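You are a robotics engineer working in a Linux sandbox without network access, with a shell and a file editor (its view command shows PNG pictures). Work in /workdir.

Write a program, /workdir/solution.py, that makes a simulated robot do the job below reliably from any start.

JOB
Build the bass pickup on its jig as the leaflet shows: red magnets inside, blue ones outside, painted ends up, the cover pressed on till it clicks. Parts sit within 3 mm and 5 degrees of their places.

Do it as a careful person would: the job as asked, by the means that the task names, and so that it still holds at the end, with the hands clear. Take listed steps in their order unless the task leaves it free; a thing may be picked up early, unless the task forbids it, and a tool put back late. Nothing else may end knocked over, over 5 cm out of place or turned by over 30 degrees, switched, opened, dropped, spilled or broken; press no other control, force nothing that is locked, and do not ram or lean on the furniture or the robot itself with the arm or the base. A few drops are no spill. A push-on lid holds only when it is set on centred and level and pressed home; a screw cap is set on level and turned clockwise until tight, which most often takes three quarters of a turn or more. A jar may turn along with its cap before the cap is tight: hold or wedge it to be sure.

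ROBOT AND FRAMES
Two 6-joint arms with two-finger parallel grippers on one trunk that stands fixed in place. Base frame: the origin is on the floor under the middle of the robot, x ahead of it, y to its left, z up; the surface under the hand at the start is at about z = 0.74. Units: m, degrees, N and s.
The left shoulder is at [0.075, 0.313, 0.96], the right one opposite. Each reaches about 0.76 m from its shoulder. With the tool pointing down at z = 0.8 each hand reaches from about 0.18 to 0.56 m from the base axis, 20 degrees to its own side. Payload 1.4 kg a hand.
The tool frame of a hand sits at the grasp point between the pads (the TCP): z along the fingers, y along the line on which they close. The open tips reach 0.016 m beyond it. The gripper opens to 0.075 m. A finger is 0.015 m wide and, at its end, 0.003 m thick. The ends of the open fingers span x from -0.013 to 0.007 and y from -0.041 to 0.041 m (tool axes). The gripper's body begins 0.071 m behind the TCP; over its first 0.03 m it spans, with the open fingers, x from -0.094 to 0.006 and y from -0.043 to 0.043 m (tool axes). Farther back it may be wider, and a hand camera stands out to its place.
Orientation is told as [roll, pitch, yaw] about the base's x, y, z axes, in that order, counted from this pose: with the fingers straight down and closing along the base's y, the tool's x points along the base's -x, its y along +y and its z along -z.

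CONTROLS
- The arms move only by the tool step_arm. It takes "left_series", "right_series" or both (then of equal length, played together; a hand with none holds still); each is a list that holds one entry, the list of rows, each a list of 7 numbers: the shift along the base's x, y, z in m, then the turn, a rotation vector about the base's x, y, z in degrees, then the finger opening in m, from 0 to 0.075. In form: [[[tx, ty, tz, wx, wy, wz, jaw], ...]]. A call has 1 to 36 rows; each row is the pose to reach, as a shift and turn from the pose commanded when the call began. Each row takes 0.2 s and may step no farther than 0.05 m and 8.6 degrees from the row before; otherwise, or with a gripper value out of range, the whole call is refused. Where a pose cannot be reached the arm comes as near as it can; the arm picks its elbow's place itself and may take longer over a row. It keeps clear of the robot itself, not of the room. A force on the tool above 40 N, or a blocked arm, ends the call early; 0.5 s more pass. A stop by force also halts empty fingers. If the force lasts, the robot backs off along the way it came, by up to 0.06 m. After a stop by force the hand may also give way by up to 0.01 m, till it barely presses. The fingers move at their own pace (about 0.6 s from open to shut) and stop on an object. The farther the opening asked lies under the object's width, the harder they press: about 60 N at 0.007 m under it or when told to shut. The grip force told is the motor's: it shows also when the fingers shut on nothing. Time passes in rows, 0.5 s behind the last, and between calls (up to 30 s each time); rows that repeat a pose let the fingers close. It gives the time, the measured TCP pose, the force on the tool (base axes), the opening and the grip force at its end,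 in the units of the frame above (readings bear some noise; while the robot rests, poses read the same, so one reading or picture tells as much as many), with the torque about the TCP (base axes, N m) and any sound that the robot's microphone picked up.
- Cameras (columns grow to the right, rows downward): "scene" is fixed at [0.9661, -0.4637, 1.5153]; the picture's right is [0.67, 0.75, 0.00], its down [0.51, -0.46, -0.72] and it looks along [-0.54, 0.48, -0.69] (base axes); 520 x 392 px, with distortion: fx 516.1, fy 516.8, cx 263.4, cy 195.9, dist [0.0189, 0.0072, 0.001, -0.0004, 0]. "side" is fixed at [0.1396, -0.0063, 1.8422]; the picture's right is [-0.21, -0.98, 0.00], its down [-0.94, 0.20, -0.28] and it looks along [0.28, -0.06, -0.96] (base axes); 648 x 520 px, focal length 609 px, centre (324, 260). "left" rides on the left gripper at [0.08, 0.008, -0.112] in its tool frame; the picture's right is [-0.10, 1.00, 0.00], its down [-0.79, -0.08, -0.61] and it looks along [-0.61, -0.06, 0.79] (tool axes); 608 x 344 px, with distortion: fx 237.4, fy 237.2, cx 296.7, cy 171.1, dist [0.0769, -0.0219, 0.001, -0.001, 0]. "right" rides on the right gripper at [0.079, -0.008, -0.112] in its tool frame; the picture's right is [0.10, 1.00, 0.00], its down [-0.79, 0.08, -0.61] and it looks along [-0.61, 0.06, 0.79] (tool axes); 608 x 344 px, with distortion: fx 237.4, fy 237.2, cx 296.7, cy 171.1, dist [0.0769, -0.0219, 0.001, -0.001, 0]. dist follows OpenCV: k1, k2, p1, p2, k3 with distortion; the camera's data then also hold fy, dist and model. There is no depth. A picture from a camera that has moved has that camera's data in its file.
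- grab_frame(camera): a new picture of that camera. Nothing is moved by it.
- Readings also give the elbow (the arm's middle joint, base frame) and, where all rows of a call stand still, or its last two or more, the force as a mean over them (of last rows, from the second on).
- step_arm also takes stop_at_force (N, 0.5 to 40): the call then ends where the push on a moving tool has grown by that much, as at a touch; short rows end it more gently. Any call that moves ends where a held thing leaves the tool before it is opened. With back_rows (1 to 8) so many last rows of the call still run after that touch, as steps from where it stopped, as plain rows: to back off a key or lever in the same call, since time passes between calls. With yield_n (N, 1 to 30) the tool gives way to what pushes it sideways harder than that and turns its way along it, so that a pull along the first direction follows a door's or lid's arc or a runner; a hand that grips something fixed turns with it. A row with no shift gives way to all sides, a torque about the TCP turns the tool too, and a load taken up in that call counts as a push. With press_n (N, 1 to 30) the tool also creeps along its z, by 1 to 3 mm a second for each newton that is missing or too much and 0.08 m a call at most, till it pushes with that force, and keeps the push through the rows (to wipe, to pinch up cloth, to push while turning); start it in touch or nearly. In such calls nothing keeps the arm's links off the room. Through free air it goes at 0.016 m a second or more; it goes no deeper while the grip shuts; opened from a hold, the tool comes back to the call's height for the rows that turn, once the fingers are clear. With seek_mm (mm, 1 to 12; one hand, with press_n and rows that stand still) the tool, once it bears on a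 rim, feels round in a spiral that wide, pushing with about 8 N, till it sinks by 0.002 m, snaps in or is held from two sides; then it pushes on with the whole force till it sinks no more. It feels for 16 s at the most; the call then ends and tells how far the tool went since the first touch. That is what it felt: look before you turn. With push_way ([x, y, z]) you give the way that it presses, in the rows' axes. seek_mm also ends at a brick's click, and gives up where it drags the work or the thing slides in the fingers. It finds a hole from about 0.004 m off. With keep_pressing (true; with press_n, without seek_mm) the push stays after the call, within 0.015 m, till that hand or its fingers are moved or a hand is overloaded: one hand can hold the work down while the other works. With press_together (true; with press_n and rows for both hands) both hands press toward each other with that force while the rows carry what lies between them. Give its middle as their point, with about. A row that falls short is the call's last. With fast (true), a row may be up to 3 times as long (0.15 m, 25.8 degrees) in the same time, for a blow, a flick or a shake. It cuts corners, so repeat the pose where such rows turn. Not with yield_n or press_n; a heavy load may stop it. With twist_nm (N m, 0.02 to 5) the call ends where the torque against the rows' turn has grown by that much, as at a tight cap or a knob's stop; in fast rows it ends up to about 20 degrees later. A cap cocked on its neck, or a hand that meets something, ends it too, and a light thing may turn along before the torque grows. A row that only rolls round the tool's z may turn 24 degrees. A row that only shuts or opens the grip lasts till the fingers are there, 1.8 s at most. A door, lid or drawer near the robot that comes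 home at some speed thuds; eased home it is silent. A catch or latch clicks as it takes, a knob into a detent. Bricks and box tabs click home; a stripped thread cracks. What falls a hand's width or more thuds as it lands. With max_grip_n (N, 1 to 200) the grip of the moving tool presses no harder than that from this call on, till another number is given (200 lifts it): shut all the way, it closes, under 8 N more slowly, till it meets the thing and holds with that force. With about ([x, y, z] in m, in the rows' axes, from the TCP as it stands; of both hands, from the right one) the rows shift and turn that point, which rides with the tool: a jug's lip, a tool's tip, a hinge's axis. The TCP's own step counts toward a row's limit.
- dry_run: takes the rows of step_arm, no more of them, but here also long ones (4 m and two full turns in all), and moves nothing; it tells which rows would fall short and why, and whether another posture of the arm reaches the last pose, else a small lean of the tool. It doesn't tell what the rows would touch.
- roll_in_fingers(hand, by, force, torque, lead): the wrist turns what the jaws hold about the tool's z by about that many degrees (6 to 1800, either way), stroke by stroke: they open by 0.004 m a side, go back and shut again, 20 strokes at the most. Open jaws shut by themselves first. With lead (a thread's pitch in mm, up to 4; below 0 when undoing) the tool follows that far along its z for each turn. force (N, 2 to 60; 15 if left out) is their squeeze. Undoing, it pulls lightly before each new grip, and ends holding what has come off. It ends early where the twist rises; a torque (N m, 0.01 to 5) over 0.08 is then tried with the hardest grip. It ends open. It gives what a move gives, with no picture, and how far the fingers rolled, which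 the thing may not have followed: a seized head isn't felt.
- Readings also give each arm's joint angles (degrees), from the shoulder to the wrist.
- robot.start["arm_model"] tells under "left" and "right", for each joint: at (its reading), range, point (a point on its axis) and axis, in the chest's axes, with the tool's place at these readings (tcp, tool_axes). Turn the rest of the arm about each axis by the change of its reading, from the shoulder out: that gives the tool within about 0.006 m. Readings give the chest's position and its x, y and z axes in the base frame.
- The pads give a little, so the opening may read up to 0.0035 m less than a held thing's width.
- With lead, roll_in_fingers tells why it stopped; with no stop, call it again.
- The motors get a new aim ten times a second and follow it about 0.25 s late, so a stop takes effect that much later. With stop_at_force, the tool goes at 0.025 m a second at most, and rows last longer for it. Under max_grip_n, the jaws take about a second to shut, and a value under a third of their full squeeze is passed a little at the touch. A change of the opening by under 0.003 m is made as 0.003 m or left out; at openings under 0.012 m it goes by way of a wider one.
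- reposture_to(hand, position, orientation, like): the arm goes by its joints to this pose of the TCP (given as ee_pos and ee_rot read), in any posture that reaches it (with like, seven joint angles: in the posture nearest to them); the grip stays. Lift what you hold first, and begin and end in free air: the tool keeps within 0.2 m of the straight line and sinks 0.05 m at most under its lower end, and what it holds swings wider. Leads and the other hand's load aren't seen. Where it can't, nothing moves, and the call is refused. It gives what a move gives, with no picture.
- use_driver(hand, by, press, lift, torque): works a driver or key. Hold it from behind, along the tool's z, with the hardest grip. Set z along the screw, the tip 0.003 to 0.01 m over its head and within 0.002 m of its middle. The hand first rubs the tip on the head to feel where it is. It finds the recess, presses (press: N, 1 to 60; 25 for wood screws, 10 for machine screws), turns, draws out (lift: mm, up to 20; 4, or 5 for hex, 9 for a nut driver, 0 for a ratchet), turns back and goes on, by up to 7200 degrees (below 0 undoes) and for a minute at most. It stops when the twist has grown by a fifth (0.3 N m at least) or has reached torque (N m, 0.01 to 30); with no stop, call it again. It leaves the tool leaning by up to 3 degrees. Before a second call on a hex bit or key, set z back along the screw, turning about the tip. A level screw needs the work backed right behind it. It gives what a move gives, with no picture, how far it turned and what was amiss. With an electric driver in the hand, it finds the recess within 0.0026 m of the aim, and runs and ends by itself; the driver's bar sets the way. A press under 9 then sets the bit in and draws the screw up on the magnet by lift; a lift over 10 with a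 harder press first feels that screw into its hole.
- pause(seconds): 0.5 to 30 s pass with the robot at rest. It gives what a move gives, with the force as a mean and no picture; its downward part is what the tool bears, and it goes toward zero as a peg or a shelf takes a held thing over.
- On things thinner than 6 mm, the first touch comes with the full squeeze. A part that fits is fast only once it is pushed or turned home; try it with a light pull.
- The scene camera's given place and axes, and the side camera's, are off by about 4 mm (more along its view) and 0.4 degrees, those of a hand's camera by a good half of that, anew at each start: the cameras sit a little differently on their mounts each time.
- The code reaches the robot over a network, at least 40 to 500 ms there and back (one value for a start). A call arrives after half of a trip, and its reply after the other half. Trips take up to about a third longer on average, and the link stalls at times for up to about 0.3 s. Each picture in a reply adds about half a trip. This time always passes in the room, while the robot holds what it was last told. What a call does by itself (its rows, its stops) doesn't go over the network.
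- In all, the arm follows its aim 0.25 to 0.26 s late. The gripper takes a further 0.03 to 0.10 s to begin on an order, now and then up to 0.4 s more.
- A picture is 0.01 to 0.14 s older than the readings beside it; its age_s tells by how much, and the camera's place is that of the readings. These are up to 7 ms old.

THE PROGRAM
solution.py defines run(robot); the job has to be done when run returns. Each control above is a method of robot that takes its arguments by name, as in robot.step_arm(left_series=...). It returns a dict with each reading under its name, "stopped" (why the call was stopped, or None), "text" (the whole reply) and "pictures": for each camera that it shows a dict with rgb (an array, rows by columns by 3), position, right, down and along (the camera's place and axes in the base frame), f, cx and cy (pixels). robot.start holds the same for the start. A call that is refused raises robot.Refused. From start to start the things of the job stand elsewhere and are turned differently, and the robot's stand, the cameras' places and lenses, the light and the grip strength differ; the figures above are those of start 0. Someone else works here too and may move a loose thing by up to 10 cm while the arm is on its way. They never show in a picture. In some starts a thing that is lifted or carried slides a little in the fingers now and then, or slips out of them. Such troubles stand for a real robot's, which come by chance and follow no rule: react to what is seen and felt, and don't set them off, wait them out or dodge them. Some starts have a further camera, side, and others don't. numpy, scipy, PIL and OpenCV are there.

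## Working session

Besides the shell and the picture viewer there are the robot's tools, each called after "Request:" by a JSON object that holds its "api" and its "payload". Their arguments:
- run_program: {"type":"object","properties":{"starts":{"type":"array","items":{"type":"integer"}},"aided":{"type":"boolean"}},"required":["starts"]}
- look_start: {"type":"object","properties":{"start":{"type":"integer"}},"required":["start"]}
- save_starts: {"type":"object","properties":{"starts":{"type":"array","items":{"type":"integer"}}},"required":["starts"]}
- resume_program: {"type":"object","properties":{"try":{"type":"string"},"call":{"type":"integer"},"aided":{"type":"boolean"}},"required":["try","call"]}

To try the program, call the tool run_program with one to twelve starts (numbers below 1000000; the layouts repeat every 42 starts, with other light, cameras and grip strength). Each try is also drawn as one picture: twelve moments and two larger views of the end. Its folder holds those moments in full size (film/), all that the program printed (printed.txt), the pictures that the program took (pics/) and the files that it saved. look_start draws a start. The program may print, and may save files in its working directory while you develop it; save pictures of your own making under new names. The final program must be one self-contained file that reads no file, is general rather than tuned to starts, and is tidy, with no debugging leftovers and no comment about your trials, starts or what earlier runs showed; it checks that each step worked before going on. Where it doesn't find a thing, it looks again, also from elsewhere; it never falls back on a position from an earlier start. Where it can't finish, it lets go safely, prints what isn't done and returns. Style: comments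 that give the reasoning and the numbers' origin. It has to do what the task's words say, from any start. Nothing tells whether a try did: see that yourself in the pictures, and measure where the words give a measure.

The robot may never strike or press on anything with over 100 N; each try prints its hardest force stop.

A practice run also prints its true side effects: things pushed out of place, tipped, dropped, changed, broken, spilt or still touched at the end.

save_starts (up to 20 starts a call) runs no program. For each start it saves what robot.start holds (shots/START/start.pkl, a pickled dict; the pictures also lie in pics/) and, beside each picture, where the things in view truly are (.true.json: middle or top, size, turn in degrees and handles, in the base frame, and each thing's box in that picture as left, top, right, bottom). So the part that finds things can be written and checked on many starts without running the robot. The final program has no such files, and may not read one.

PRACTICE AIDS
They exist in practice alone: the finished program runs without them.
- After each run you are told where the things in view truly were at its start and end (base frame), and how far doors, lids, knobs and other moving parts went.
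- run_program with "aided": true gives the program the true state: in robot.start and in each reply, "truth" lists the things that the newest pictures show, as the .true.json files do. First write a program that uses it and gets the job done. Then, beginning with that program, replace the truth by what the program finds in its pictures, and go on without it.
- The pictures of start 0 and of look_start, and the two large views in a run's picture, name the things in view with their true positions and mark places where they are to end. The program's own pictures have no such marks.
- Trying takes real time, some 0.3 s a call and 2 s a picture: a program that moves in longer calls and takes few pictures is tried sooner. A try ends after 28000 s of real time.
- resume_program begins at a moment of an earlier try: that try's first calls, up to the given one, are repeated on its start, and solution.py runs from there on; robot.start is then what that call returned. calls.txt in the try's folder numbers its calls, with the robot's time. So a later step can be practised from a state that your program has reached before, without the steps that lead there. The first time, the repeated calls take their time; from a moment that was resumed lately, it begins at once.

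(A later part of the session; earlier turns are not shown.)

```bash
cd /workdir && cat src/3_arm.py
```

```text
# ---------------------------------------------------------------- the arms

JOINTS = [0, 1, 3, 4, 5, 6]         # of the seven readings the third is no joint

# How far each joint trails its aim while it slides (friction over stiffness), as measured.
LAG = np.array([0.45, 1.35, 0.8, 0.7, 0.72, 0.65]) * DEG
SHOULDER, WRIST = np.eye(6)[1], np.array([0, 0, 0, 1, 1, 1])
STIFFNESS = np.array([80, 80, 80, 10, 10, 10]) * 1000.0     # N mm per radian, from pushes on the table


class Offsets:
    """What is to be added to the readings of six joints."""

    def __init__(self, covariance):
        self.values, self.covariance = np.zeros(6), covariance

    def nudge(self, change):
        self.values = self.values + change


class Arm:
    """One arm: its kinematics, its camera, and moves that allow for the joints' friction."""

    def __init__(self, robot, name, belief):
        self.robot, self.name, self.belief, self.side = robot, name, belief, 1 if name == "left" else -1
        start = robot.start
        model, chest = start["arm_model"][name], np.eye(4)
        chest[:3, :3], chest[:3, 3] = np.transpose(start["chest axes"]), 1000 * np.array(start["chest position"])
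        self.zero, self.limits = (np.array(model[key])[JOINTS] * DEG for key in ("at", "range"))
        self.points = apply(chest, 1000 * np.array(model["point"])[JOINTS])
        self.axes = np.array(model["axis"])[JOINTS] @ chest[:3, :3].T
        self.axes /= norm(self.axes, axis=1, keepdims=True)
        self.generators = np.zeros((6, 4, 4))
        self.generators[:, :3, :3] = np.cross(np.eye(3), self.axes[:, None])
        self.generators[:, :3, 3] = np.cross(self.points, self.axes)
        self.rest = chest @ rigid(1000 * np.array(model["tcp"]), turn_of(np.transpose(model["tool_axes"])))

        # The readings are off by a few mm but by up to 6 degrees at the fingertips, as the task
        # says. Fixed joint offsets of that effect explain it, but for a share that goes with posture.
        working = np.array([10, 45, 70, 65, 90, 10]) * DEG
        per_twist = inv(self.rates(self.forward(working)[0], working))
        self.bias = Offsets(per_twist @ spread(4, 4, 4, 2.2, 2.8, 3) @ per_twist.T)
        self.sag = Offsets(np.eye(6) * (0.3 * DEG) ** 2)
        for offsets in (self.bias, self.sag):
            belief.add(offsets, offsets.covariance)
        self.snapped = False                # whether a snap has been heard
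        self.take_reading(start)
        self.aim, self.last_seen = self.q.copy(), (self.q.copy(), 0.0)
        self.command, self.command_known = self.forward(self.q)[0], False
        self.lags = np.array([LAG, LAG])    # backward and forward
        self.opening, self.wood = 75.0, None
        self.load = self.hold = self.gripped = None     # the part in the hand; its pose on the tool now and at first
        self.told_mounts, self.mount, self.mount_seen = [], None, False
        self.take_picture(start["pictures"][name])

    # -- kinematics

    def forward(self, q):
        """The tool's pose at joint angles q (... x 6), and each joint's axis and a point on it."""
        pose, axes, points = np.eye(4), [], []
        angles = (q - self.zero)[..., None, None]
        for j, generator in enumerate(self.generators):
            angle = angles[..., j, :, :]
            pose = pose @ (np.eye(4) + np.sin(angle) * generator + (1 - np.cos(angle)) * (generator @ generator))
            axes.append(pose[..., :3, :3] @ self.axes[j])
            points.append(point(pose, self.points[j]))
        return pose @ self.rest, np.stack(axes, -2), np.stack(points, -2)

    def inverse(self, poses, q=None):
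        """Joint angles for the pose(s), regardless of limits, and how far they miss (mm).
        Without a first guess it starts from a bent arm that points at the pose. Steps are
        damped by the error itself, lest they fold the elbow over."""
        if q is None:
            reach = poses[..., :2, 3] - self.points[0, :2]
            swing = -np.arctan2(reach[..., 1], reach[..., 0])
            roll = swing + np.arctan2(poses[..., 0, 1], poses[..., 1, 1])
            q = np.stack(np.broadcast_arrays(swing, 50 * DEG, 75 * DEG, 55 * DEG, 90 * DEG, roll), -1)
        for _ in range(25):
            pose, axes, points = self.forward(q)
            error = np.concatenate([(poses - pose)[..., :3, 3], 200 * turn_of(poses @ np.swapaxes(pose * [1, 1, 1, 0], -1, -2))], -1)
            if np.abs(error).max() < 0.01:
                break
            rates = np.concatenate([np.cross(axes, pose[..., None, :3, 3] - points), 200 * axes], -1)
            damping = (5 + 0.4 * (error ** 2).sum(-1))[..., None, None] * np.eye(6)
            q = q + np.linalg.solve(rates @ np.swapaxes(rates, -1, -2) + damping, rates @ error[..., None])[..., 0]
        return (q + np.pi) % (2 * np.pi) - np.pi, norm(error, axis=-1)

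    def true(self, q=None):
        """The true joint angles at the readings q (by default the present ones)."""
        return (self.q if q is None else q) + self.bias.values + self.sag.values

    def pose(self, q=None):
        """Where the tool truly is when the joints read q."""
        return self.forward(self.true(q))[0]

    def rates(self, target, angles):
        """The twist of a pose that rides with the tool, per unit turn of each joint."""
        _, axes, points = self.forward(angles)
        return np.hstack([np.cross(axes, target[:3, 3] - points) @ target[:3, :3], axes @ target[:3, :3]]).T

    def joints(self, poses, near=None):
        """The readings at which the tool is truly at the pose(s), and the room left to the
        nearest limit in degrees (below 0: out of reach). The elbow is straight at 14 degrees;
        within 12 degrees of that it no longer governs the reach, so that counts as its limit."""
        shift = self.bias.values + self.sag.values
        q, miss = self.inverse(poses, None if near is None else near + shift)
        q = q - shift
        low, high = q + np.minimum(shift, 0), q + np.maximum(shift, 0)      # of reading and true angle
        room = np.minimum(low - self.limits[:, 0], self.limits[:, 1] - high).min(-1)
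        room = np.minimum(room, (low[..., 2] - 26 * DEG) / 2)
        return q, np.where(miss < 0.5, room / DEG, -99.0)

    def spheres(self, q, in_tool):
        """Spheres that ride with the tool, in the room, and the wrist's motor on either side."""
        pose, axes, _ = self.forward(self.true(q))
        motors = point(pose, (-44, 0, -166))[..., None, :] + np.array([[-65], [65]]) * axes[..., 4:5, :]
        middles = np.concatenate([apply(pose, in_tool[:, :3]), motors], -2)
        return np.concatenate([middles, np.broadcast_to(np.r_[in_tool[:, 3], 36, 36][:, None], middles.shape[:-1] + (1,))], -1)

    # -- readings and pictures

    def call(self, control, **arguments):
        try:
            return getattr(self.robot, control)(**arguments)
        except self.robot.Refused as refusal:
            raise Trouble(f"{control} was refused: {refusal}") from None

    def take_reading(self, reply):
        self.reply = reply
        self.q = np.array(reply[self.name + "_joint angles"])[JOINTS] * DEG
        self.gap = 1000 * reply[self.name + "_finger_gap"]
        self.snapped |= bool(re.search("heard:.*(snap|click)", reply.get("text", "")))

    def take_picture(self, picture):
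        """The camera's place, as told with a picture, shows whether a joint has slipped since the
        last reading. Its told place on the tool is the mean of all so far. It truly sits a few mm
        off that; its picture of the wide open fingers tells by how much."""
        axes = np.transpose([picture["right"], picture["down"], picture["along"]])
        camera = rigid(1000 * np.array(picture["position"]), turn_of(axes))
        tool = self.forward(self.q)[0]
        self.told_mounts.append(to_twist(inv(tool) @ camera))
        told = from_twist(np.mean(self.told_mounts, 0))
        rates, doubt = self.rates(tool, self.q), spread(0.4, 0.4, 0.4, 0.03, 0.03, 0.03) / (0.15 * DEG) ** 2
        self.q = self.q + rates.T @ np.linalg.solve(rates @ rates.T + doubt, to_twist(inv(tool) @ camera @ inv(told)))
        if not self.mount_seen:
            fit = View(picture).fit(finger_shape(self.gap), inv(told), spread(2.5, 2.5, 2.5, 0.1, 0.1, 0.1))
            self.mount_seen = self.gap > 70 and fit.edges > 0.85
            self.mount = inv(fit.pose) if self.mount_seen else told

    def look(self):
        """Takes a picture. The share of the offsets that goes with posture and load fades as
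        these change; the baseplate's weight about doubles it."""
        picture = self.call("grab_frame", camera=self.name)["pictures"][self.name]
        self.take_picture(picture)
        (q, weight), self.last_seen = self.last_seen, (self.q.copy(), self.weight)
        self.sag.covariance = np.eye(6) * ((0.3 + 0.13 * self.weight) * DEG) ** 2
        self.belief.fade(self.sag, np.exp(-0.015 - np.abs(self.q - q).max() / (40 * DEG) - abs(self.weight - weight) / 2))
        view = View(picture, (self.mount, self.gap), self.wood)
        view.pose, self.wood = self.pose() @ self.mount, view.wood
        rates = self.rates(view.pose, self.true())
        self.belief.add(view, spread(0.05, 0.05, 0.05, 0.01, 0.01, 0.01), (self.bias, rates), (self.sag, rates))
        return view

    # -- moves

    def send(self, aims, **options):
        """Gives the joints these aims, one per row. Returns whether all rows ran."""
        chain = [self.aim]
        for aim in aims:            # a row may be 50 mm and 8.6 degrees long
            step = to_twist(inv(self.forward(chain[-1])[0]) @ self.forward(aim)[0])
            chain += list(np.linspace(chain[-1], aim, int(max(norm(step[:3]) / 45, norm(step[3:]) / (7.5 * DEG))) + 2)[1:])
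        chain = np.array(chain[1:])
        while len(chain):           # a call has 36 rows at most, and its turns stay unambiguous
            poses = self.forward(chain[:36])[0]
            turns = turn_of(poses @ inv(self.command)) / DEG
            count = np.r_[norm(turns, axis=1) > 100, True].argmax()
            rows = np.c_[(poses - self.command)[:, :3, 3] / 1000, turns, np.full(len(poses), self.opening / 1000)]
            self.take_reading(self.call("step_arm", **{self.name + "_series": [rows[:count].tolist()]}, **options))
            self.aim, self.command, chain = chain[count - 1], poses[count - 1], chain[count:]
            if self.reply["stopped"] or "out of reach" in self.reply["text"]:
                self.aim, self.command, self.command_known = self.q.copy(), self.forward(self.q)[0], False
                return False
        return True

    def follow(self, path, pace=30.0, free=True):
        """Goes along a path of readings at up to pace mm a row, easing in and out. Each joint's
        aim leads by its lag, so that the joint itself keeps to the path. The lags differ by a third
        between arms and postures, so they are learnt from moves that end in free air."""
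        path = np.vstack([self.q, path])
        poses = self.forward(path)[0]
        steps = to_twist(inv(poses[:-1]) @ poses[1:])
        along = np.r_[0, np.cumsum(np.maximum(norm(steps[:, :3], axis=1), 250 * norm(steps[:, 3:], axis=1)) + 1e-6)]
        count = int(1.3 * along[-1] / pace) + 4
        speeds = np.minimum(np.minimum(np.arange(1, count + 1) / 2, np.arange(count, 0, -1) ** 2 / 16), 1)
        marks = np.r_[0, np.cumsum(speeds)] / speeds.sum() * along[-1]
        rows = np.transpose([np.interp(marks, along, joint) for joint in path.T])
        aims, ways, runs = [], np.zeros(6), np.zeros(6)
        for row, step in zip(rows[1:], np.diff(rows, axis=0)):
            ways = np.where(np.abs(step) > 0.01 * DEG, np.sign(step), ways)
            runs = np.where(runs * ways > 0, runs, 0) + step
            aims.append(self.within_limits(row + self.bearing(row) + ways * self.lags[(ways > 0) * 1, range(6)]))
        done = self.send(aims + aims[-1:])
        if done and free:
            self.learn_lags(0.3 * np.array([-1 * (runs < -0.8 * DEG), runs > 0.8 * DEG]) * (rows[-1] - self.q))
        return done

    def learn_lags(self, changes):
        self.lags = np.clip(self.lags + changes, 0.3 * LAG, 2 * LAG)

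    def lead(self, q, local, force):
        """How far the aims must lead the joints to exert a force at a point of the tool."""
        pose, axes, points = self.forward(self.true(q))
        return (np.cross(point(pose, local) - points, force) * axes).sum(1) / STIFFNESS

    @property
    def weight(self):
        return WEIGHT[self.load.shape.colour] if self.load else 0.0

    def bearing(self, q):
        """The lead that bears the part in the hand; the robot bears its own weight by itself."""
        return self.lead(q, self.hold[:3, 3], self.weight * UP) if self.load else np.zeros(6)

    def settle_command(self):
        """Rows count from the commanded pose, which isn't told. At the start and after a stop of
        either arm it is near the measured one; a move by the joints to there makes it exact."""
        if not self.command_known:
            self.aim, self.command, self.command_known = self.q.copy(), self.forward(self.q)[0], True
            angles = Rotation.from_matrix((self.command @ FINGERS_DOWN)[:3, :3]).as_euler("xyz", degrees=True)
            with suppress(Trouble):         # it is refused close to the robot's body
                self.take_reading(self.call("reposture_to", hand=self.name, position=(self.command[:3, 3] / 1000).tolist(),
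                                            orientation=angles.tolist(), like=self.reply[self.name + "_joint angles"]))

    def within_limits(self, q):
        return np.clip(q, *(self.limits + [0.3 * DEG, -0.3 * DEG]).T)

    def within_reach(self, pose):
        """The pose, drawn toward the shoulder as far as it takes to reach it with ease."""
        poses = rigid(np.outer(np.linspace(0, 0.5, 26), (self.points[0] - pose[:3, 3]) * (1, 1, 0))) @ pose
        return poses[(self.joints(poses)[1] > 7).argmax()]

    def line(self, start, end):
        """The readings along the straight line between two poses, without those that take a
        straight elbow, and as far as the limits allow."""
        turn, shift = turn_of(end @ inv(start)), (end - start)[:3, 3]
        shares = np.linspace(0, 1, int(norm(shift) / 12) + 3)[1:, None]
        poses = rigid(turn=shares * turn) @ start
        poses[:, :3, 3] = start[:3, 3] + shares * shift
        q, room = self.joints(poses)
        return self.within_limits(q[(room > -99) & (q[:, 2] > 20 * DEG)])

    def slide_to(self, pose, pace=12.0, free=True):
        return self.follow(np.vstack([self.q, self.line(self.pose(), pose)]), pace, free)

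    def trim(self, change):
        """Turns wrist joints by less than they would jump if simply told to. Their aims swing
        about the goal, ever less, which leaves them within 0.15 degrees of it. The other joints
        are aimed at where they are, so they stick."""
        goal, moving = self.q + change, change != 0
        swings = np.r_[np.linspace(2.2, 1, 13) * (-1) ** np.arange(13), 0]
        leads = (self.lags[1] - self.lags[0]) / 2 + np.outer(swings, LAG)
        done = self.send(self.within_limits(goal + self.bearing(goal) + leads * moving))
        self.learn_lags(0.5 * np.outer((-1, 1), (goal - self.q) * moving))
        return done

    def dip(self, angle):
        """Lowers the hand by the shoulder alone."""
        aims = self.q + self.bearing(self.q) + np.outer([0.5, 0.85, 1, 1], SHOULDER * angle) + SHOULDER * self.lags[1]
        return self.send(self.within_limits(aims))

    def pushing(self, q, local, force):
        """The aims with which a point of the tool presses down. The joints are so soft that a
        hard push takes a command far beyond the tool, and at 150 mm the arm counts as blocked.
        So the push slants as much as it takes to stay under that, up to what friction holds."""
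        def aims(vector):
            return self.within_limits(q + self.lead(q, local, vector) + SHOULDER * self.lags[1])

        def beyond(vector):
            return (self.forward(aims(vector))[0] - self.forward(q)[0])[:3, 3]

        outward = -beyond(-force * UP) * (1, 1, 0)
        for slant in np.arange(0, 0.51, 0.025):
            vector = force * (slant * outward / norm(outward) - UP)
            if norm(beyond(vector)) < 138:
                break
        note_swell(self, None, (slant, norm(beyond(vector))))
        return aims(vector)

    def push(self, local, force, change=np.zeros(6), wiggle=0.0):
        """Presses down with a point of the tool, on what it touches or nearly so. With wiggle the
        wrist's aims go round meanwhile. At 2 lags that only frees the joints to yield to a lead-in;
        from there the circles swell to so many lags, each worth 0.6 N, and shrink again."""
        aim, count = self.pushing(self.q + change, local, force), int(4 + 4 * wiggle) if wiggle else 1
        rounds, widths = np.arange(count) * np.pi / 2, 2 + (wiggle - 2) * np.sin(np.linspace(0, np.pi, count))
        circles = np.c_[np.zeros((count, 3)), widths * np.cos(rounds), widths * np.sin(rounds), 2 * np.cos(0.75 * rounds)]
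        return self.send(self.within_limits(np.vstack([np.linspace(self.aim, aim, 4)[1:], aim + circles * LAG * (wiggle > 0), aim])))

    def ease(self):
        """Takes back any push."""
        return self.send(self.within_limits(np.linspace(self.aim, self.q + self.bearing(self.q), 5)[1:]))

    def grip(self, opening, **options):
        """Moves the fingers alone, with the joints at ease; the rows give them time."""
        self.opening = float(np.clip(opening, 0, 75))
        return self.send([self.within_limits(self.q)] * 4, **options)

    def body(self):
        """Spheres that fill the hand and points on the part in it, in the tool's axes."""
        spheres = hand_spheres(max(self.gap, self.opening))
        if self.load is None:
            return spheres
        length, width, height = self.load.shape.size
        box = [(x, y, z) for x in np.linspace(-length / 2, length / 2, 9) for y in (-width / 2, 0, width / 2) for z in (0, height)]
        return np.vstack([spheres, np.c_[apply(self.hold, box), np.zeros(len(box))]])
```

```bash
cd /workdir && cat src/4_world.py src/5_plan.py
```

```text
# ---------------------------------------------------------------- the things on the table

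# How far a thing may be from where it is put down in the belief (x, y, z in mm, then degrees).
ANYWHERE_LEVEL = spread(40, 40, 0.2, 0.05, 0.05, 15)
GUESSED_LEVEL = spread(7, 7, 0.3, 0.2, 0.2, 5)          # from its patch of colour alone
GUESSED_LEANING = spread(7, 7, 6, 12, 10, 7)            # likewise, and perhaps propped on an edge
SIGHTED_LEVEL = spread(3, 3, 0.1, 0.05, 0.05, 2)        # from its edges, in one picture from afar
SIGHTED_LEANING = spread(2, 2, 3, 6, 4, 3)
SIGHTED_UPRIGHT = spread(2.5, 2.5, 0.5, 0.3, 0.3, 0.01)
SIGHTED_LYING = spread(1.5, 2, 0.4, 0.01, 0.5, 8)
SEATED = spread(0.25, 0.25, 0.2, 0.3, 0.1, 0.25)        # the play of a part on its pins
SEATED_LOOSELY = spread(0.8, 0.8, 0.2, 0.3, 0.1, 1)     # and on magnets, which have play themselves

STAND_EDGE = np.float32([160, 865])     # x and z up to which the robot keeps its hands off its stand


class Thing(Placed):
    def __init__(self, name, shape):
        self.name, self.shape = name, shape
        self.former = []            # the pose that it had when it was lost sight of, if any

    @property
    def heights(self):
        return apply(self.pose, self.shape.corners())[:, 2]

    def covers(self, place):
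        """Whether a place lies over, in or under the thing."""
        return (np.abs(point(inv(self.pose), place)[:2]) < self.shape.size[:2] / 2 + 3).all()


class Bench:
    """What is known of the table and the things on it."""

    def __init__(self):
        self.belief = Belief()
        self.jig = Thing("jig", JIG)
        self.boards = [Thing("plate board", PLATE_BOARD), Thing("magnet board", MAGNET_BOARD)]
        self.plates = [Thing(name, shape) for name, shape in (("baseplate", BASEPLATE), ("coil", COIL), ("top plate", TOP_PLATE), ("cover", COVER))]
        self.magnets = [Thing(colour + " magnet", UPRIGHT_MAGNET[colour]) for colour in ("blue", "red", "red", "blue")]
        self.leaflet = None

    def known(self):
        return [thing for thing in [self.jig] + self.boards + self.plates + self.magnets if thing.pose is not None]

    def put(self, thing, pose, covariance, beside=None):
        """Notes a thing at a pose that is known, within the covariance, relative to another."""
        sources = [(beside, carried(beside.pose, pose))] if beside else []
        thing.pose = pose
        self.belief.add(thing, covariance, *sources)

    def forget(self, thing):
        if thing.pose is not None:
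            thing.former, thing.pose = [thing.pose], None
            self.belief.drop(thing)

    def blockers(self, view, target=None):
        """What may hide the target from above: all but that which it lies on."""
        lowest = TABLE if target is None or target.pose is None else target.heights.min()
        return view.held + [(thing.shape, inv(view.pose) @ thing.pose) for thing in self.known()
                            if thing is not target and thing.heights.max() > lowest + 3]

    def measure(self, view, thing, start=None, slack=np.zeros((6, 6))):
        """Measures a thing and learns from it, if it is found where it may be; returns the fit.
        start: where in the camera it was sighted. slack: how far it may have been moved."""
        expected, blockers = inv(view.pose) @ thing.pose, self.blockers(view, thing)
        covariance = self.belief.between(view, thing)[1] + slack
        if start is None:
            fit = view.fit(thing.shape, expected, covariance, blockers)
        else:
            fit = view.polish(thing.shape, start, expected, covariance, blockers)
        surprise = to_twist(inv(expected) @ fit.pose)
        fit.surprise = surprise @ np.linalg.solve(covariance, surprise)
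        if fit.good:
            self.belief.loosen(thing, slack)
            self.belief.learn(view, thing, fit)
        return fit

    def sight_jig(self, view):
        """Looks for the jig all over a picture whose camera may be degrees off. The patch of
        colour gives the direction to it well, but not the distance. A corner of the leaflet or
        of a board can pass for a corner of the jig, so at first most of it must show, amid wood."""
        jig, fits = self.jig, []
        for guess in patches([view], JIG, TABLE, 3):
            guess = inv(view.pose) @ guess
            away = np.r_[inv(guess)[:3, 3], 0, 0, 0]
            fits.append(view.fit(JIG, guess, spread(5, 5, 2, 3, 3, 5) + np.outer(away, away) * 0.06 ** 2, self.blockers(view, jig)))
        for fit in sorted(fits, key=lambda fit: -fit.edges * fit.seen):
            if fit.good and fit.edges > 0.75 and fit.seen > 0.4:
                pose, wood = view.pose @ fit.pose, view.colour_at("wood", fit.pose, view.facing(JIG.halo, fit.pose, ()))
                if jig.pose is None and fit.edges > 0.85 and fit.seen > 0.65 and wood > 0.6:
                    self.put(jig, flat(*pose[:2, 3], TABLE, yaw_of(pose)), ANYWHERE_LEVEL)
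                if jig.pose is not None and self.measure(view, jig, fit.pose).good:
                    return True
        return False

    def locate(self, views, shape, guesses, covariance):
        """The pose, near one of the guesses, that the views bear out best, and how well."""
        best = (None, 0.0)
        for guess in guesses:
            shown = [view.outline(shape, inv(view.pose) @ guess)[4] / norm((view.pose - guess)[:3, 3]) for view in views]
            nearest = [views[k] for k in np.argsort(shown)[::-1][:4] if shown[k] > 0]
            for view in nearest[:3]:
                fit = view.fit(shape, inv(view.pose) @ guess, covariance, self.blockers(view))
                if fit.good:
                    pose, support = view.pose @ fit.pose, 0.0
                    for other in nearest:
                        expected = inv(other.pose) @ pose
                        check = other.polish(shape, expected, expected, spread(1.5, 1.5, 1.5, 0.7, 0.7, 0.7), self.blockers(other))
                        support += check.seen * (check.edges + 0.3 * check.colour - 0.6)
                    best = max(best, (pose, support), key=lambda found: found[1])
        return best

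    def find_slabs(self, views):
        """Finds the plates and boards that aren't known. The boards come last, as the plates
        hide much of them. Whatever is found also helps to place the pictures."""
        for thing in self.plates + self.boards:
            if thing.pose is None:
                level = thing in self.boards
                guesses = thing.former + patches(views, thing.shape, TABLE if level else TABLE + 11, 3)
                pose, support = self.locate(views, thing.shape, guesses, GUESSED_LEVEL if level else GUESSED_LEANING)
                if support > 0.3:
                    pose = flat(*pose[:2, 3], TABLE, yaw_of(pose)) if level else pose
                    self.put(thing, pose, SIGHTED_LEVEL if level else SIGHTED_LEANING, self.jig)
                    for view in views:
                        self.measure(view, thing)

    def footholds(self, place):
        """Where a magnet seen at about this place could have its foot: first on the topmost
        surface there, then in each hole that is near enough."""
        surface, holes = TABLE, []
        for thing in self.known():
            (x, y, _), (length, width, height) = point(inv(thing.pose), place), thing.shape.size
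            if thing not in self.magnets and abs(x) < length / 2 - 1 and abs(y) < width / 2 - 1:
                surface = max(surface, point(thing.pose, (x, y, height))[2])
                bottom = height - MAGNET_HOLE_DEPTH if thing in self.boards else 0
                holes += [point(thing.pose, (a, b, bottom)) for a, b, radius in thing.shape.holes if radius > 6 and np.hypot(x - a, y - b) < 9.7]
        return [np.r_[place[:2], surface]] + holes

    def painted_ends(self, views, colour):
        """Points at which several views agree on a spot of the colour, the best borne out first."""
        spots, found = [view.spots(colour) for view in views], []
        for view, pixels in zip(views, spots):
            for pixel in pixels:
                points = np.array([view.ground(pixel, TABLE + height) for height in range(2, 60, 2)])
                votes = np.zeros(len(points))
                for other, seen in zip(views, spots):
                    miss = norm(other.pixels(points)[:, None] - seen, axis=2).min(1, initial=99)
                    shown = other.shows(apply(inv(other.pose), points + UP), self.blockers(other))
                    near = norm(points - other.pose[:3, 3], axis=1) < 380
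                    votes += np.where(miss < 5, 1 - (miss / 6) ** 2, -0.5 * shown * near)
                found.append((votes.max(), points[votes.argmax()]))
        return [place for votes, place in sorted(found, key=lambda item: -item[0]) if votes > 1.3]

    def find_magnets(self, views):
        """Finds the magnets that aren't known. One whose paint is near the floor is lying."""
        for colour, upright in UPRIGHT_MAGNET.items():
            wanted = [magnet for magnet in self.magnets if magnet.pose is None and magnet.shape.colour == colour]
            length = upright.size[2]
            for place in self.painted_ends(views, colour) if wanted else []:
                ends = [point(magnet.pose, magnet.shape.skin[:, :3].mean(0)) for magnet in self.magnets if magnet.pose is not None]
                if not wanted or self.leaflet.covers(place) or any(norm((end - place)[:2]) < 10 for end in ends):
                    continue
                feet = self.footholds(place)
                foot = min(feet, key=lambda foot: abs(foot[2] + length - place[2]))
                if place[2] - foot[2] > length - 8:
                    wanted[0].shape = upright
                    self.put(wanted.pop(0), rigid(foot), SIGHTED_UPRIGHT, self.jig)
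                    continue
                guesses = [flat(*feet[0], yaw) @ flat(length / 2 - 2, 0, 0) for yaw in np.arange(0, 360, 30) * DEG]
                pose, support = self.locate(views, LYING_MAGNET[colour], guesses, SIGHTED_LYING)
                if support > 0.3:
                    wanted[0].shape = LYING_MAGNET[colour]
                    self.put(wanted.pop(0), pose, SIGHTED_LYING, self.jig)

    def find_leaflet(self, views):
        """The leaflet's foot is the first band of paper beyond the jig that is wider than the
        jig. Its ends are where wood is seen again; unseen table counts as leaflet."""
        paper = cv2.blur(top_view(views, "paper", TABLE), (3, 5), anchor=(1, 0))
        beyond = PLAN_X > self.jig.pose[0, 3] + 72
        rows = np.flatnonzero(beyond & ((paper > 0.55).sum(1) * PLAN_STEP > 260))
        foot, right, left = self.jig.pose[0, 3] + 80, PLAN_Y[0], PLAN_Y[-1]
        if len(rows):
            band = paper[rows[0] + 1]
            middle = np.median(PLAN_Y[paper[rows[0]] > 0.55])
            foot = PLAN_X[rows[0]] - 2
            right = PLAN_Y[(band < -0.5) & (PLAN_Y < middle)].max(initial=right)
            left = PLAN_Y[(band < -0.5) & (PLAN_Y > middle)].min(initial=left)
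        # It leans back by 26 degrees and is 320 mm high; its stand is behind it.
        pose = rigid((foot, (left + right) / 2, TABLE), (0, 26 * DEG, 0)) @ rigid((75, 0, 0))
        self.leaflet = Thing("leaflet", Shape((150, left - right, 320), None))
        self.put(self.leaflet, pose, SEATED, self.jig)

    def clearance(self, spheres, but=None, table=TABLE):
        """The least distance between each set of spheres (... x n x 4: middle, radius) and the
        table, the robot's stand or anything on the table. Things count as boxes with round upright edges."""
        middles, radii = np.float32(spheres[..., :3]), np.float32(spheres[..., 3])
        to_stand = norm((middles[..., ::2] - STAND_EDGE).clip(0), axis=-1)
        least = (np.minimum(middles[..., 2] - table, to_stand) - radii).min(-1)
        for thing in self.known() + [self.leaflet] * (self.leaflet is not None):
            (length, width, height), back = thing.shape.size, np.float32(inv(thing.pose))
            boxes = [(0, 0, height / 2, length, width, height, thing.shape.corner)]
            boxes += [(x, y, height + high / 2, long, wide, high, 0) for x, y, long, wide, high in thing.shape.posts]
            local = middles @ back[:3, :3].T + back[:3, 3]
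            for box in np.float32(boxes) if thing is not but else []:
                x, y, z = np.moveaxis(np.abs(local - box[:3]) - box[3:6] / 2, -1, 0)
                side = np.hypot((x + box[6]).clip(0), (y + box[6]).clip(0)) - box[6]
                least = np.minimum(least, (np.hypot(side.clip(0), z.clip(0)) - radii).min(-1))
        return least


# ---------------------------------------------------------------- choosing how to hold a part

LEANS = np.arange(-52, 53, 4) * DEG
NEVER = 1e6                         # the cost of what can't be done
DETOUR = 5.0                        # the cost of setting a part down on the way

# The openings that the fingers go through, beyond the part's width. Shut, the pads give by 2 mm.
PLAY_TO_TAKE = np.array([-2.0, 12.0])       # twice the arm's worst scatter a side
PLAY_TO_LEAVE = np.array([-2.0, 5.0])       # just clear of it, as the pads spring back


def symmetries(shape):
    """The turns about its upright axis that leave a part as it is."""
    return rigid(turn=np.outer(np.arange(0, 360, {"plate": 180, "upright": 15, "lying": 360}[shape.kind]) * DEG, UP))


def placings(shape):
    """The ways a part may be turned as it is brought to a seat, and the cost of each. A plate's
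    holes take 4 degrees of slant about its length, which gains 13 mm of reach."""
    slants = np.array([0, -4, 4] if shape.kind == "plate" else [0]) * DEG
    turns = symmetries(shape)[:, None] @ rigid(turn=np.outer(slants, (1, 0, 0)))
    return turns.reshape(-1, 4, 4), np.tile(2.5 * (slants != 0), len(turns))


def grasps(shape):
    """The tool's poses in the part's axes (leans x kinds) and the cost of each. The fingers
    close across the part."""
    length, _, height = shape.size
    if shape.kind == "upright":
        # Its axis should run through the pads, well up from their ends. Leant back, the camera
        # sees magnet and bore from the side, and their depth only badly.
        # Kinds: height on the axis, the depth behind the fingertips that meets it, cost.
        kinds = [(height - 6, 4.5, 0.0), (height - 4, 4.5, 0.7), (height - 7, 2, 1.5), (height - 7, 0, 3.0)]
        poses = [[tool_pose((0, 0, z), 0, lean) @ rigid(depth * UP - FINGERTIP) for z, depth, _ in kinds] for lean in LEANS]
        leaning = (LEANS / DEG - 4) / np.where(LEANS > 4 * DEG, 22, 12)
    elif shape.kind == "lying":
        # It is taken near its painted end, so that the hand stays off the table once it stands.
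        # Kinds: place of the fingertips' lower corner along it, yaw, cost.
        kinds = [(x - length / 2, yaw, cost) for x, cost in ((3, 1.0), (6, 0.0), (11, 0.3)) for yaw in (0, np.pi)]
        poses = [[tool_pose((x, 0, 0.8), yaw, lean) @ rigid(-lower_corner(lean)) for x, yaw, _ in kinds] for lean in LEANS]
        leaning = LEANS / DEG / 30
    else:
        # Plates are best held a little toward the camera, which then sees past their near end, and
        # thin ones with the fingertips below their underside. One that is propped on an edge is
        # met by the lower finger first, lest it slip off.
        # Kinds: place along and across the plate, height of the fingertips' lower corner, cost.
        levels = [(0, height - 11, 0.0), (0, height - 7, 1.0)]
        if height < 6:
            levels = [(0, -2, 0.0), (0, 0.4, 0.8), (-2.5, 1.3, 3.0), (2.5, 1.3, 3.0), (-2.5, 2.6, 5.0), (2.5, 2.6, 5.0)]
        kinds = [(x, y, z, cost + more) for x, cost in ((-10, 0), (-18, 0.4), (-2, 0.5), (8, 1.5), (-27, 2.5), (20, 4)) for y, z, more in levels]
        poses = [[tool_pose((x, y, z + 7.5 * abs(np.sin(lean))), 0, lean) @ rigid(-FINGERTIP) for x, y, z, _ in kinds] for lean in LEANS]
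        leaning = LEANS / DEG / (14 if height < 6 else 20)
    return np.array(poses), np.array(kinds)[:, -1] + leaning[:, None] ** 2


def effort(bench, arm, tools, gaps, part):
    """The cost of coming down to each pose with the fingers at each of the gaps: NEVER if it is
    out of reach or the hand would touch anything but the part, and more the nearer either is.
    The last degrees of room are dear, as a closer look may move the goal by some mm."""
    shape, tools = tools.shape[:-2], tools.reshape(-1, 4, 4)
    costs, hand = np.full(len(tools), NEVER), hand_spheres(*gaps)
    q, room = arm.joints(tools)
    open_ = np.flatnonzero(room > 1.5)
    if len(open_):
        open_ = open_[bench.clearance(arm.spheres(q[open_], hand), part) > -0.1]
    if len(open_):
        room = np.minimum(room[open_], arm.joints(drawn_back(tools[open_], 35), q[open_])[1] + 1)
        spheres, up = arm.spheres(q[open_], hand), (drawn_back(tools[open_], 1) - tools[open_])[:, None, :, 3]
        spare = np.min([bench.clearance(spheres + rise * up, part) for rise in (4, 14, 30)], 0)
        cost = (np.maximum(12 - room, 0) / 5) ** 2 + np.maximum(6.5 - room, 0) ** 2 + np.maximum(3.5 - spare, 0) ** 2 / 2
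        costs[open_] = np.where((room > 1.5) & (spare > 0), cost, NEVER)
    return costs.reshape(shape)


class Seat:
    """Where a part of a colour goes, relative to the thing that bears it. entry: how far above
    that it meets the pins or the bore that guide it; 0 for a place on the table. passing: the
    seat of a guide that it has to pass before."""

    def __init__(self, colour, base, offset, entry=0.0, passing=None):
        self.colour, self.base, self.offset, self.entry = colour, base, offset, entry
        self.guides = [passing, self] if passing else [self]

    @property
    def pose(self):
        return self.base.pose @ self.offset

    @property
    def drop(self):
        """How high over its seat the part is let go. One that is guided slides the last few mm,
        which keeps the fingers off what lies under it and off the magnets beside it."""
        return (5.5 if self.colour in UPRIGHT_MAGNET else 3) if self.entry else 0.5

    def offset_of(self, pose, shape):
        """How far a part in that pose is beside and above the seat, and how far it is turned."""
        off = min(to_twist(inv(self.pose @ symmetries(shape)) @ pose), key=lambda off: norm(off[3:]))
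        return norm(off[:2]), off[2], norm(off[3:5] if shape.kind == "upright" else off[3:])


class Route:
    """One pick and place: the arm, the part's pose as it is taken (one of its symmetries), the
    tool's pose in those axes, and the seat."""

    def __init__(self, cost, arm, part, turn, grasp, seat):
        self.cost, self.arm, self.part, self.turn, self.grasp, self.seat = cost, arm, part, turn, grasp, seat

    @property
    def tool(self):
        return self.part.pose @ self.turn @ self.grasp


def table_seats(bench, part, posture=np.eye(4)):
    """Free places on the table between the robot and the jig, where both hands reach."""
    places = np.array([(x, y, TABLE) for x in range(310, 480, 20) for y in range(-160, 161, 20)], float)
    spare = bench.clearance(np.c_[places + 5 * UP, np.zeros(len(places))][:, None], part, table=0)
    costs = norm(places[:, :2] - (400, 0), axis=1) - 2 * np.minimum(spare, 90)
    costs[spare < min(part.shape.size[0] / 2 + 20, spare.max())] = NEVER
    yaws, seats = np.arange(0, 360 / len(symmetries(part.shape)), 45) * DEG, []
    for _ in range(3):
        if costs.min() < NEVER:
            place = places[costs.argmin()]
            costs[norm(places - place, axis=1) < 70] = NEVER
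            seats += [Seat(part.shape.colour, bench.jig, inv(bench.jig.pose) @ flat(*place, yaw) @ posture) for yaw in yaws]
    return seats


def goals(bench, part, seats):
    """Where a part is to go next. A lying magnet is first stood on the table. The hand can lean
    by under 40 degrees either way there, so the magnet is let go 14 degrees short of upright,
    on its foot's rim. It would topple from 23 degrees on; from 14 it rights itself."""
    if part.shape.kind == "lying":
        return table_seats(bench, part, rigid(turn=(0, 76 * DEG, 0)) @ flat(-part.shape.size[0] / 2, 0, 0))
    return [seat for seat in seats if seat.colour == part.shape.colour]


def plan(bench, arms, parts, seats, chance):
    """The cheapest way to bring one of the parts to a seat of its colour. Where no grasp suits
    both ends, the route ends on the table, from where the part can be taken anew or by the other
    hand. chance(shape) gives random costs."""
    def costs(arm, part, poses, play):      # poses x leans x kinds
        return effort(bench, arm, poses[:, None, None] @ grasps(part.shape)[0], part.shape.size[1] + play, part)

    def best(arm, part, total, seat):
        turn, lean, kind = np.unravel_index(total.argmin(), total.shape)
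        return Route(total.min(), arm, part, symmetries(part.shape)[turn], grasps(part.shape)[0][lean, kind], seat)

    takes, puts, routes, ends = {}, {}, [], {part: goals(bench, part, seats) for part in parts}
    for part in parts:
        turns, slanting = placings(part.shape)
        for arm in arms:
            take = costs(arm, part, part.pose @ symmetries(part.shape), PLAY_TO_TAKE) + grasps(part.shape)[1]
            takes[arm, part] = take + chance((len(LEANS), 1)) + chance(take.shape[2])
            for seat in ends[part]:
                if (arm, seat) not in puts:
                    put = costs(arm, part, lifted(seat.pose, seat.drop) @ turns, PLAY_TO_LEAVE)
                    puts[arm, seat] = (put + slanting[:, None, None]).min(0) + chance(1)
                routes.append(best(arm, part, takes[arm, part] + puts[arm, seat], seat))
    if min(route.cost for route in routes) > DETOUR + 2:
        part = min(takes, key=lambda pair: takes[pair].min())[1]
        for rest in table_seats(bench, part):
            there = {arm: costs(arm, part, rest.pose @ symmetries(part.shape), PLAY_TO_TAKE).min(0) for arm in arms}
            onward = min((there[arm] + grasps(part.shape)[1] + puts[arm, seat]).min() for arm in arms for seat in ends[part])
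            # Setting down goes with any grasp of a lean if it goes with the highest.
            down = {arm: cost if part.shape.kind == "lying" else cost.min(1, keepdims=True) for arm, cost in there.items()}
            routes += [best(arm, part, takes[arm, part] + down[arm] + onward + DETOUR, rest) for arm in arms]
    return min(routes, key=lambda route: route.cost)
```

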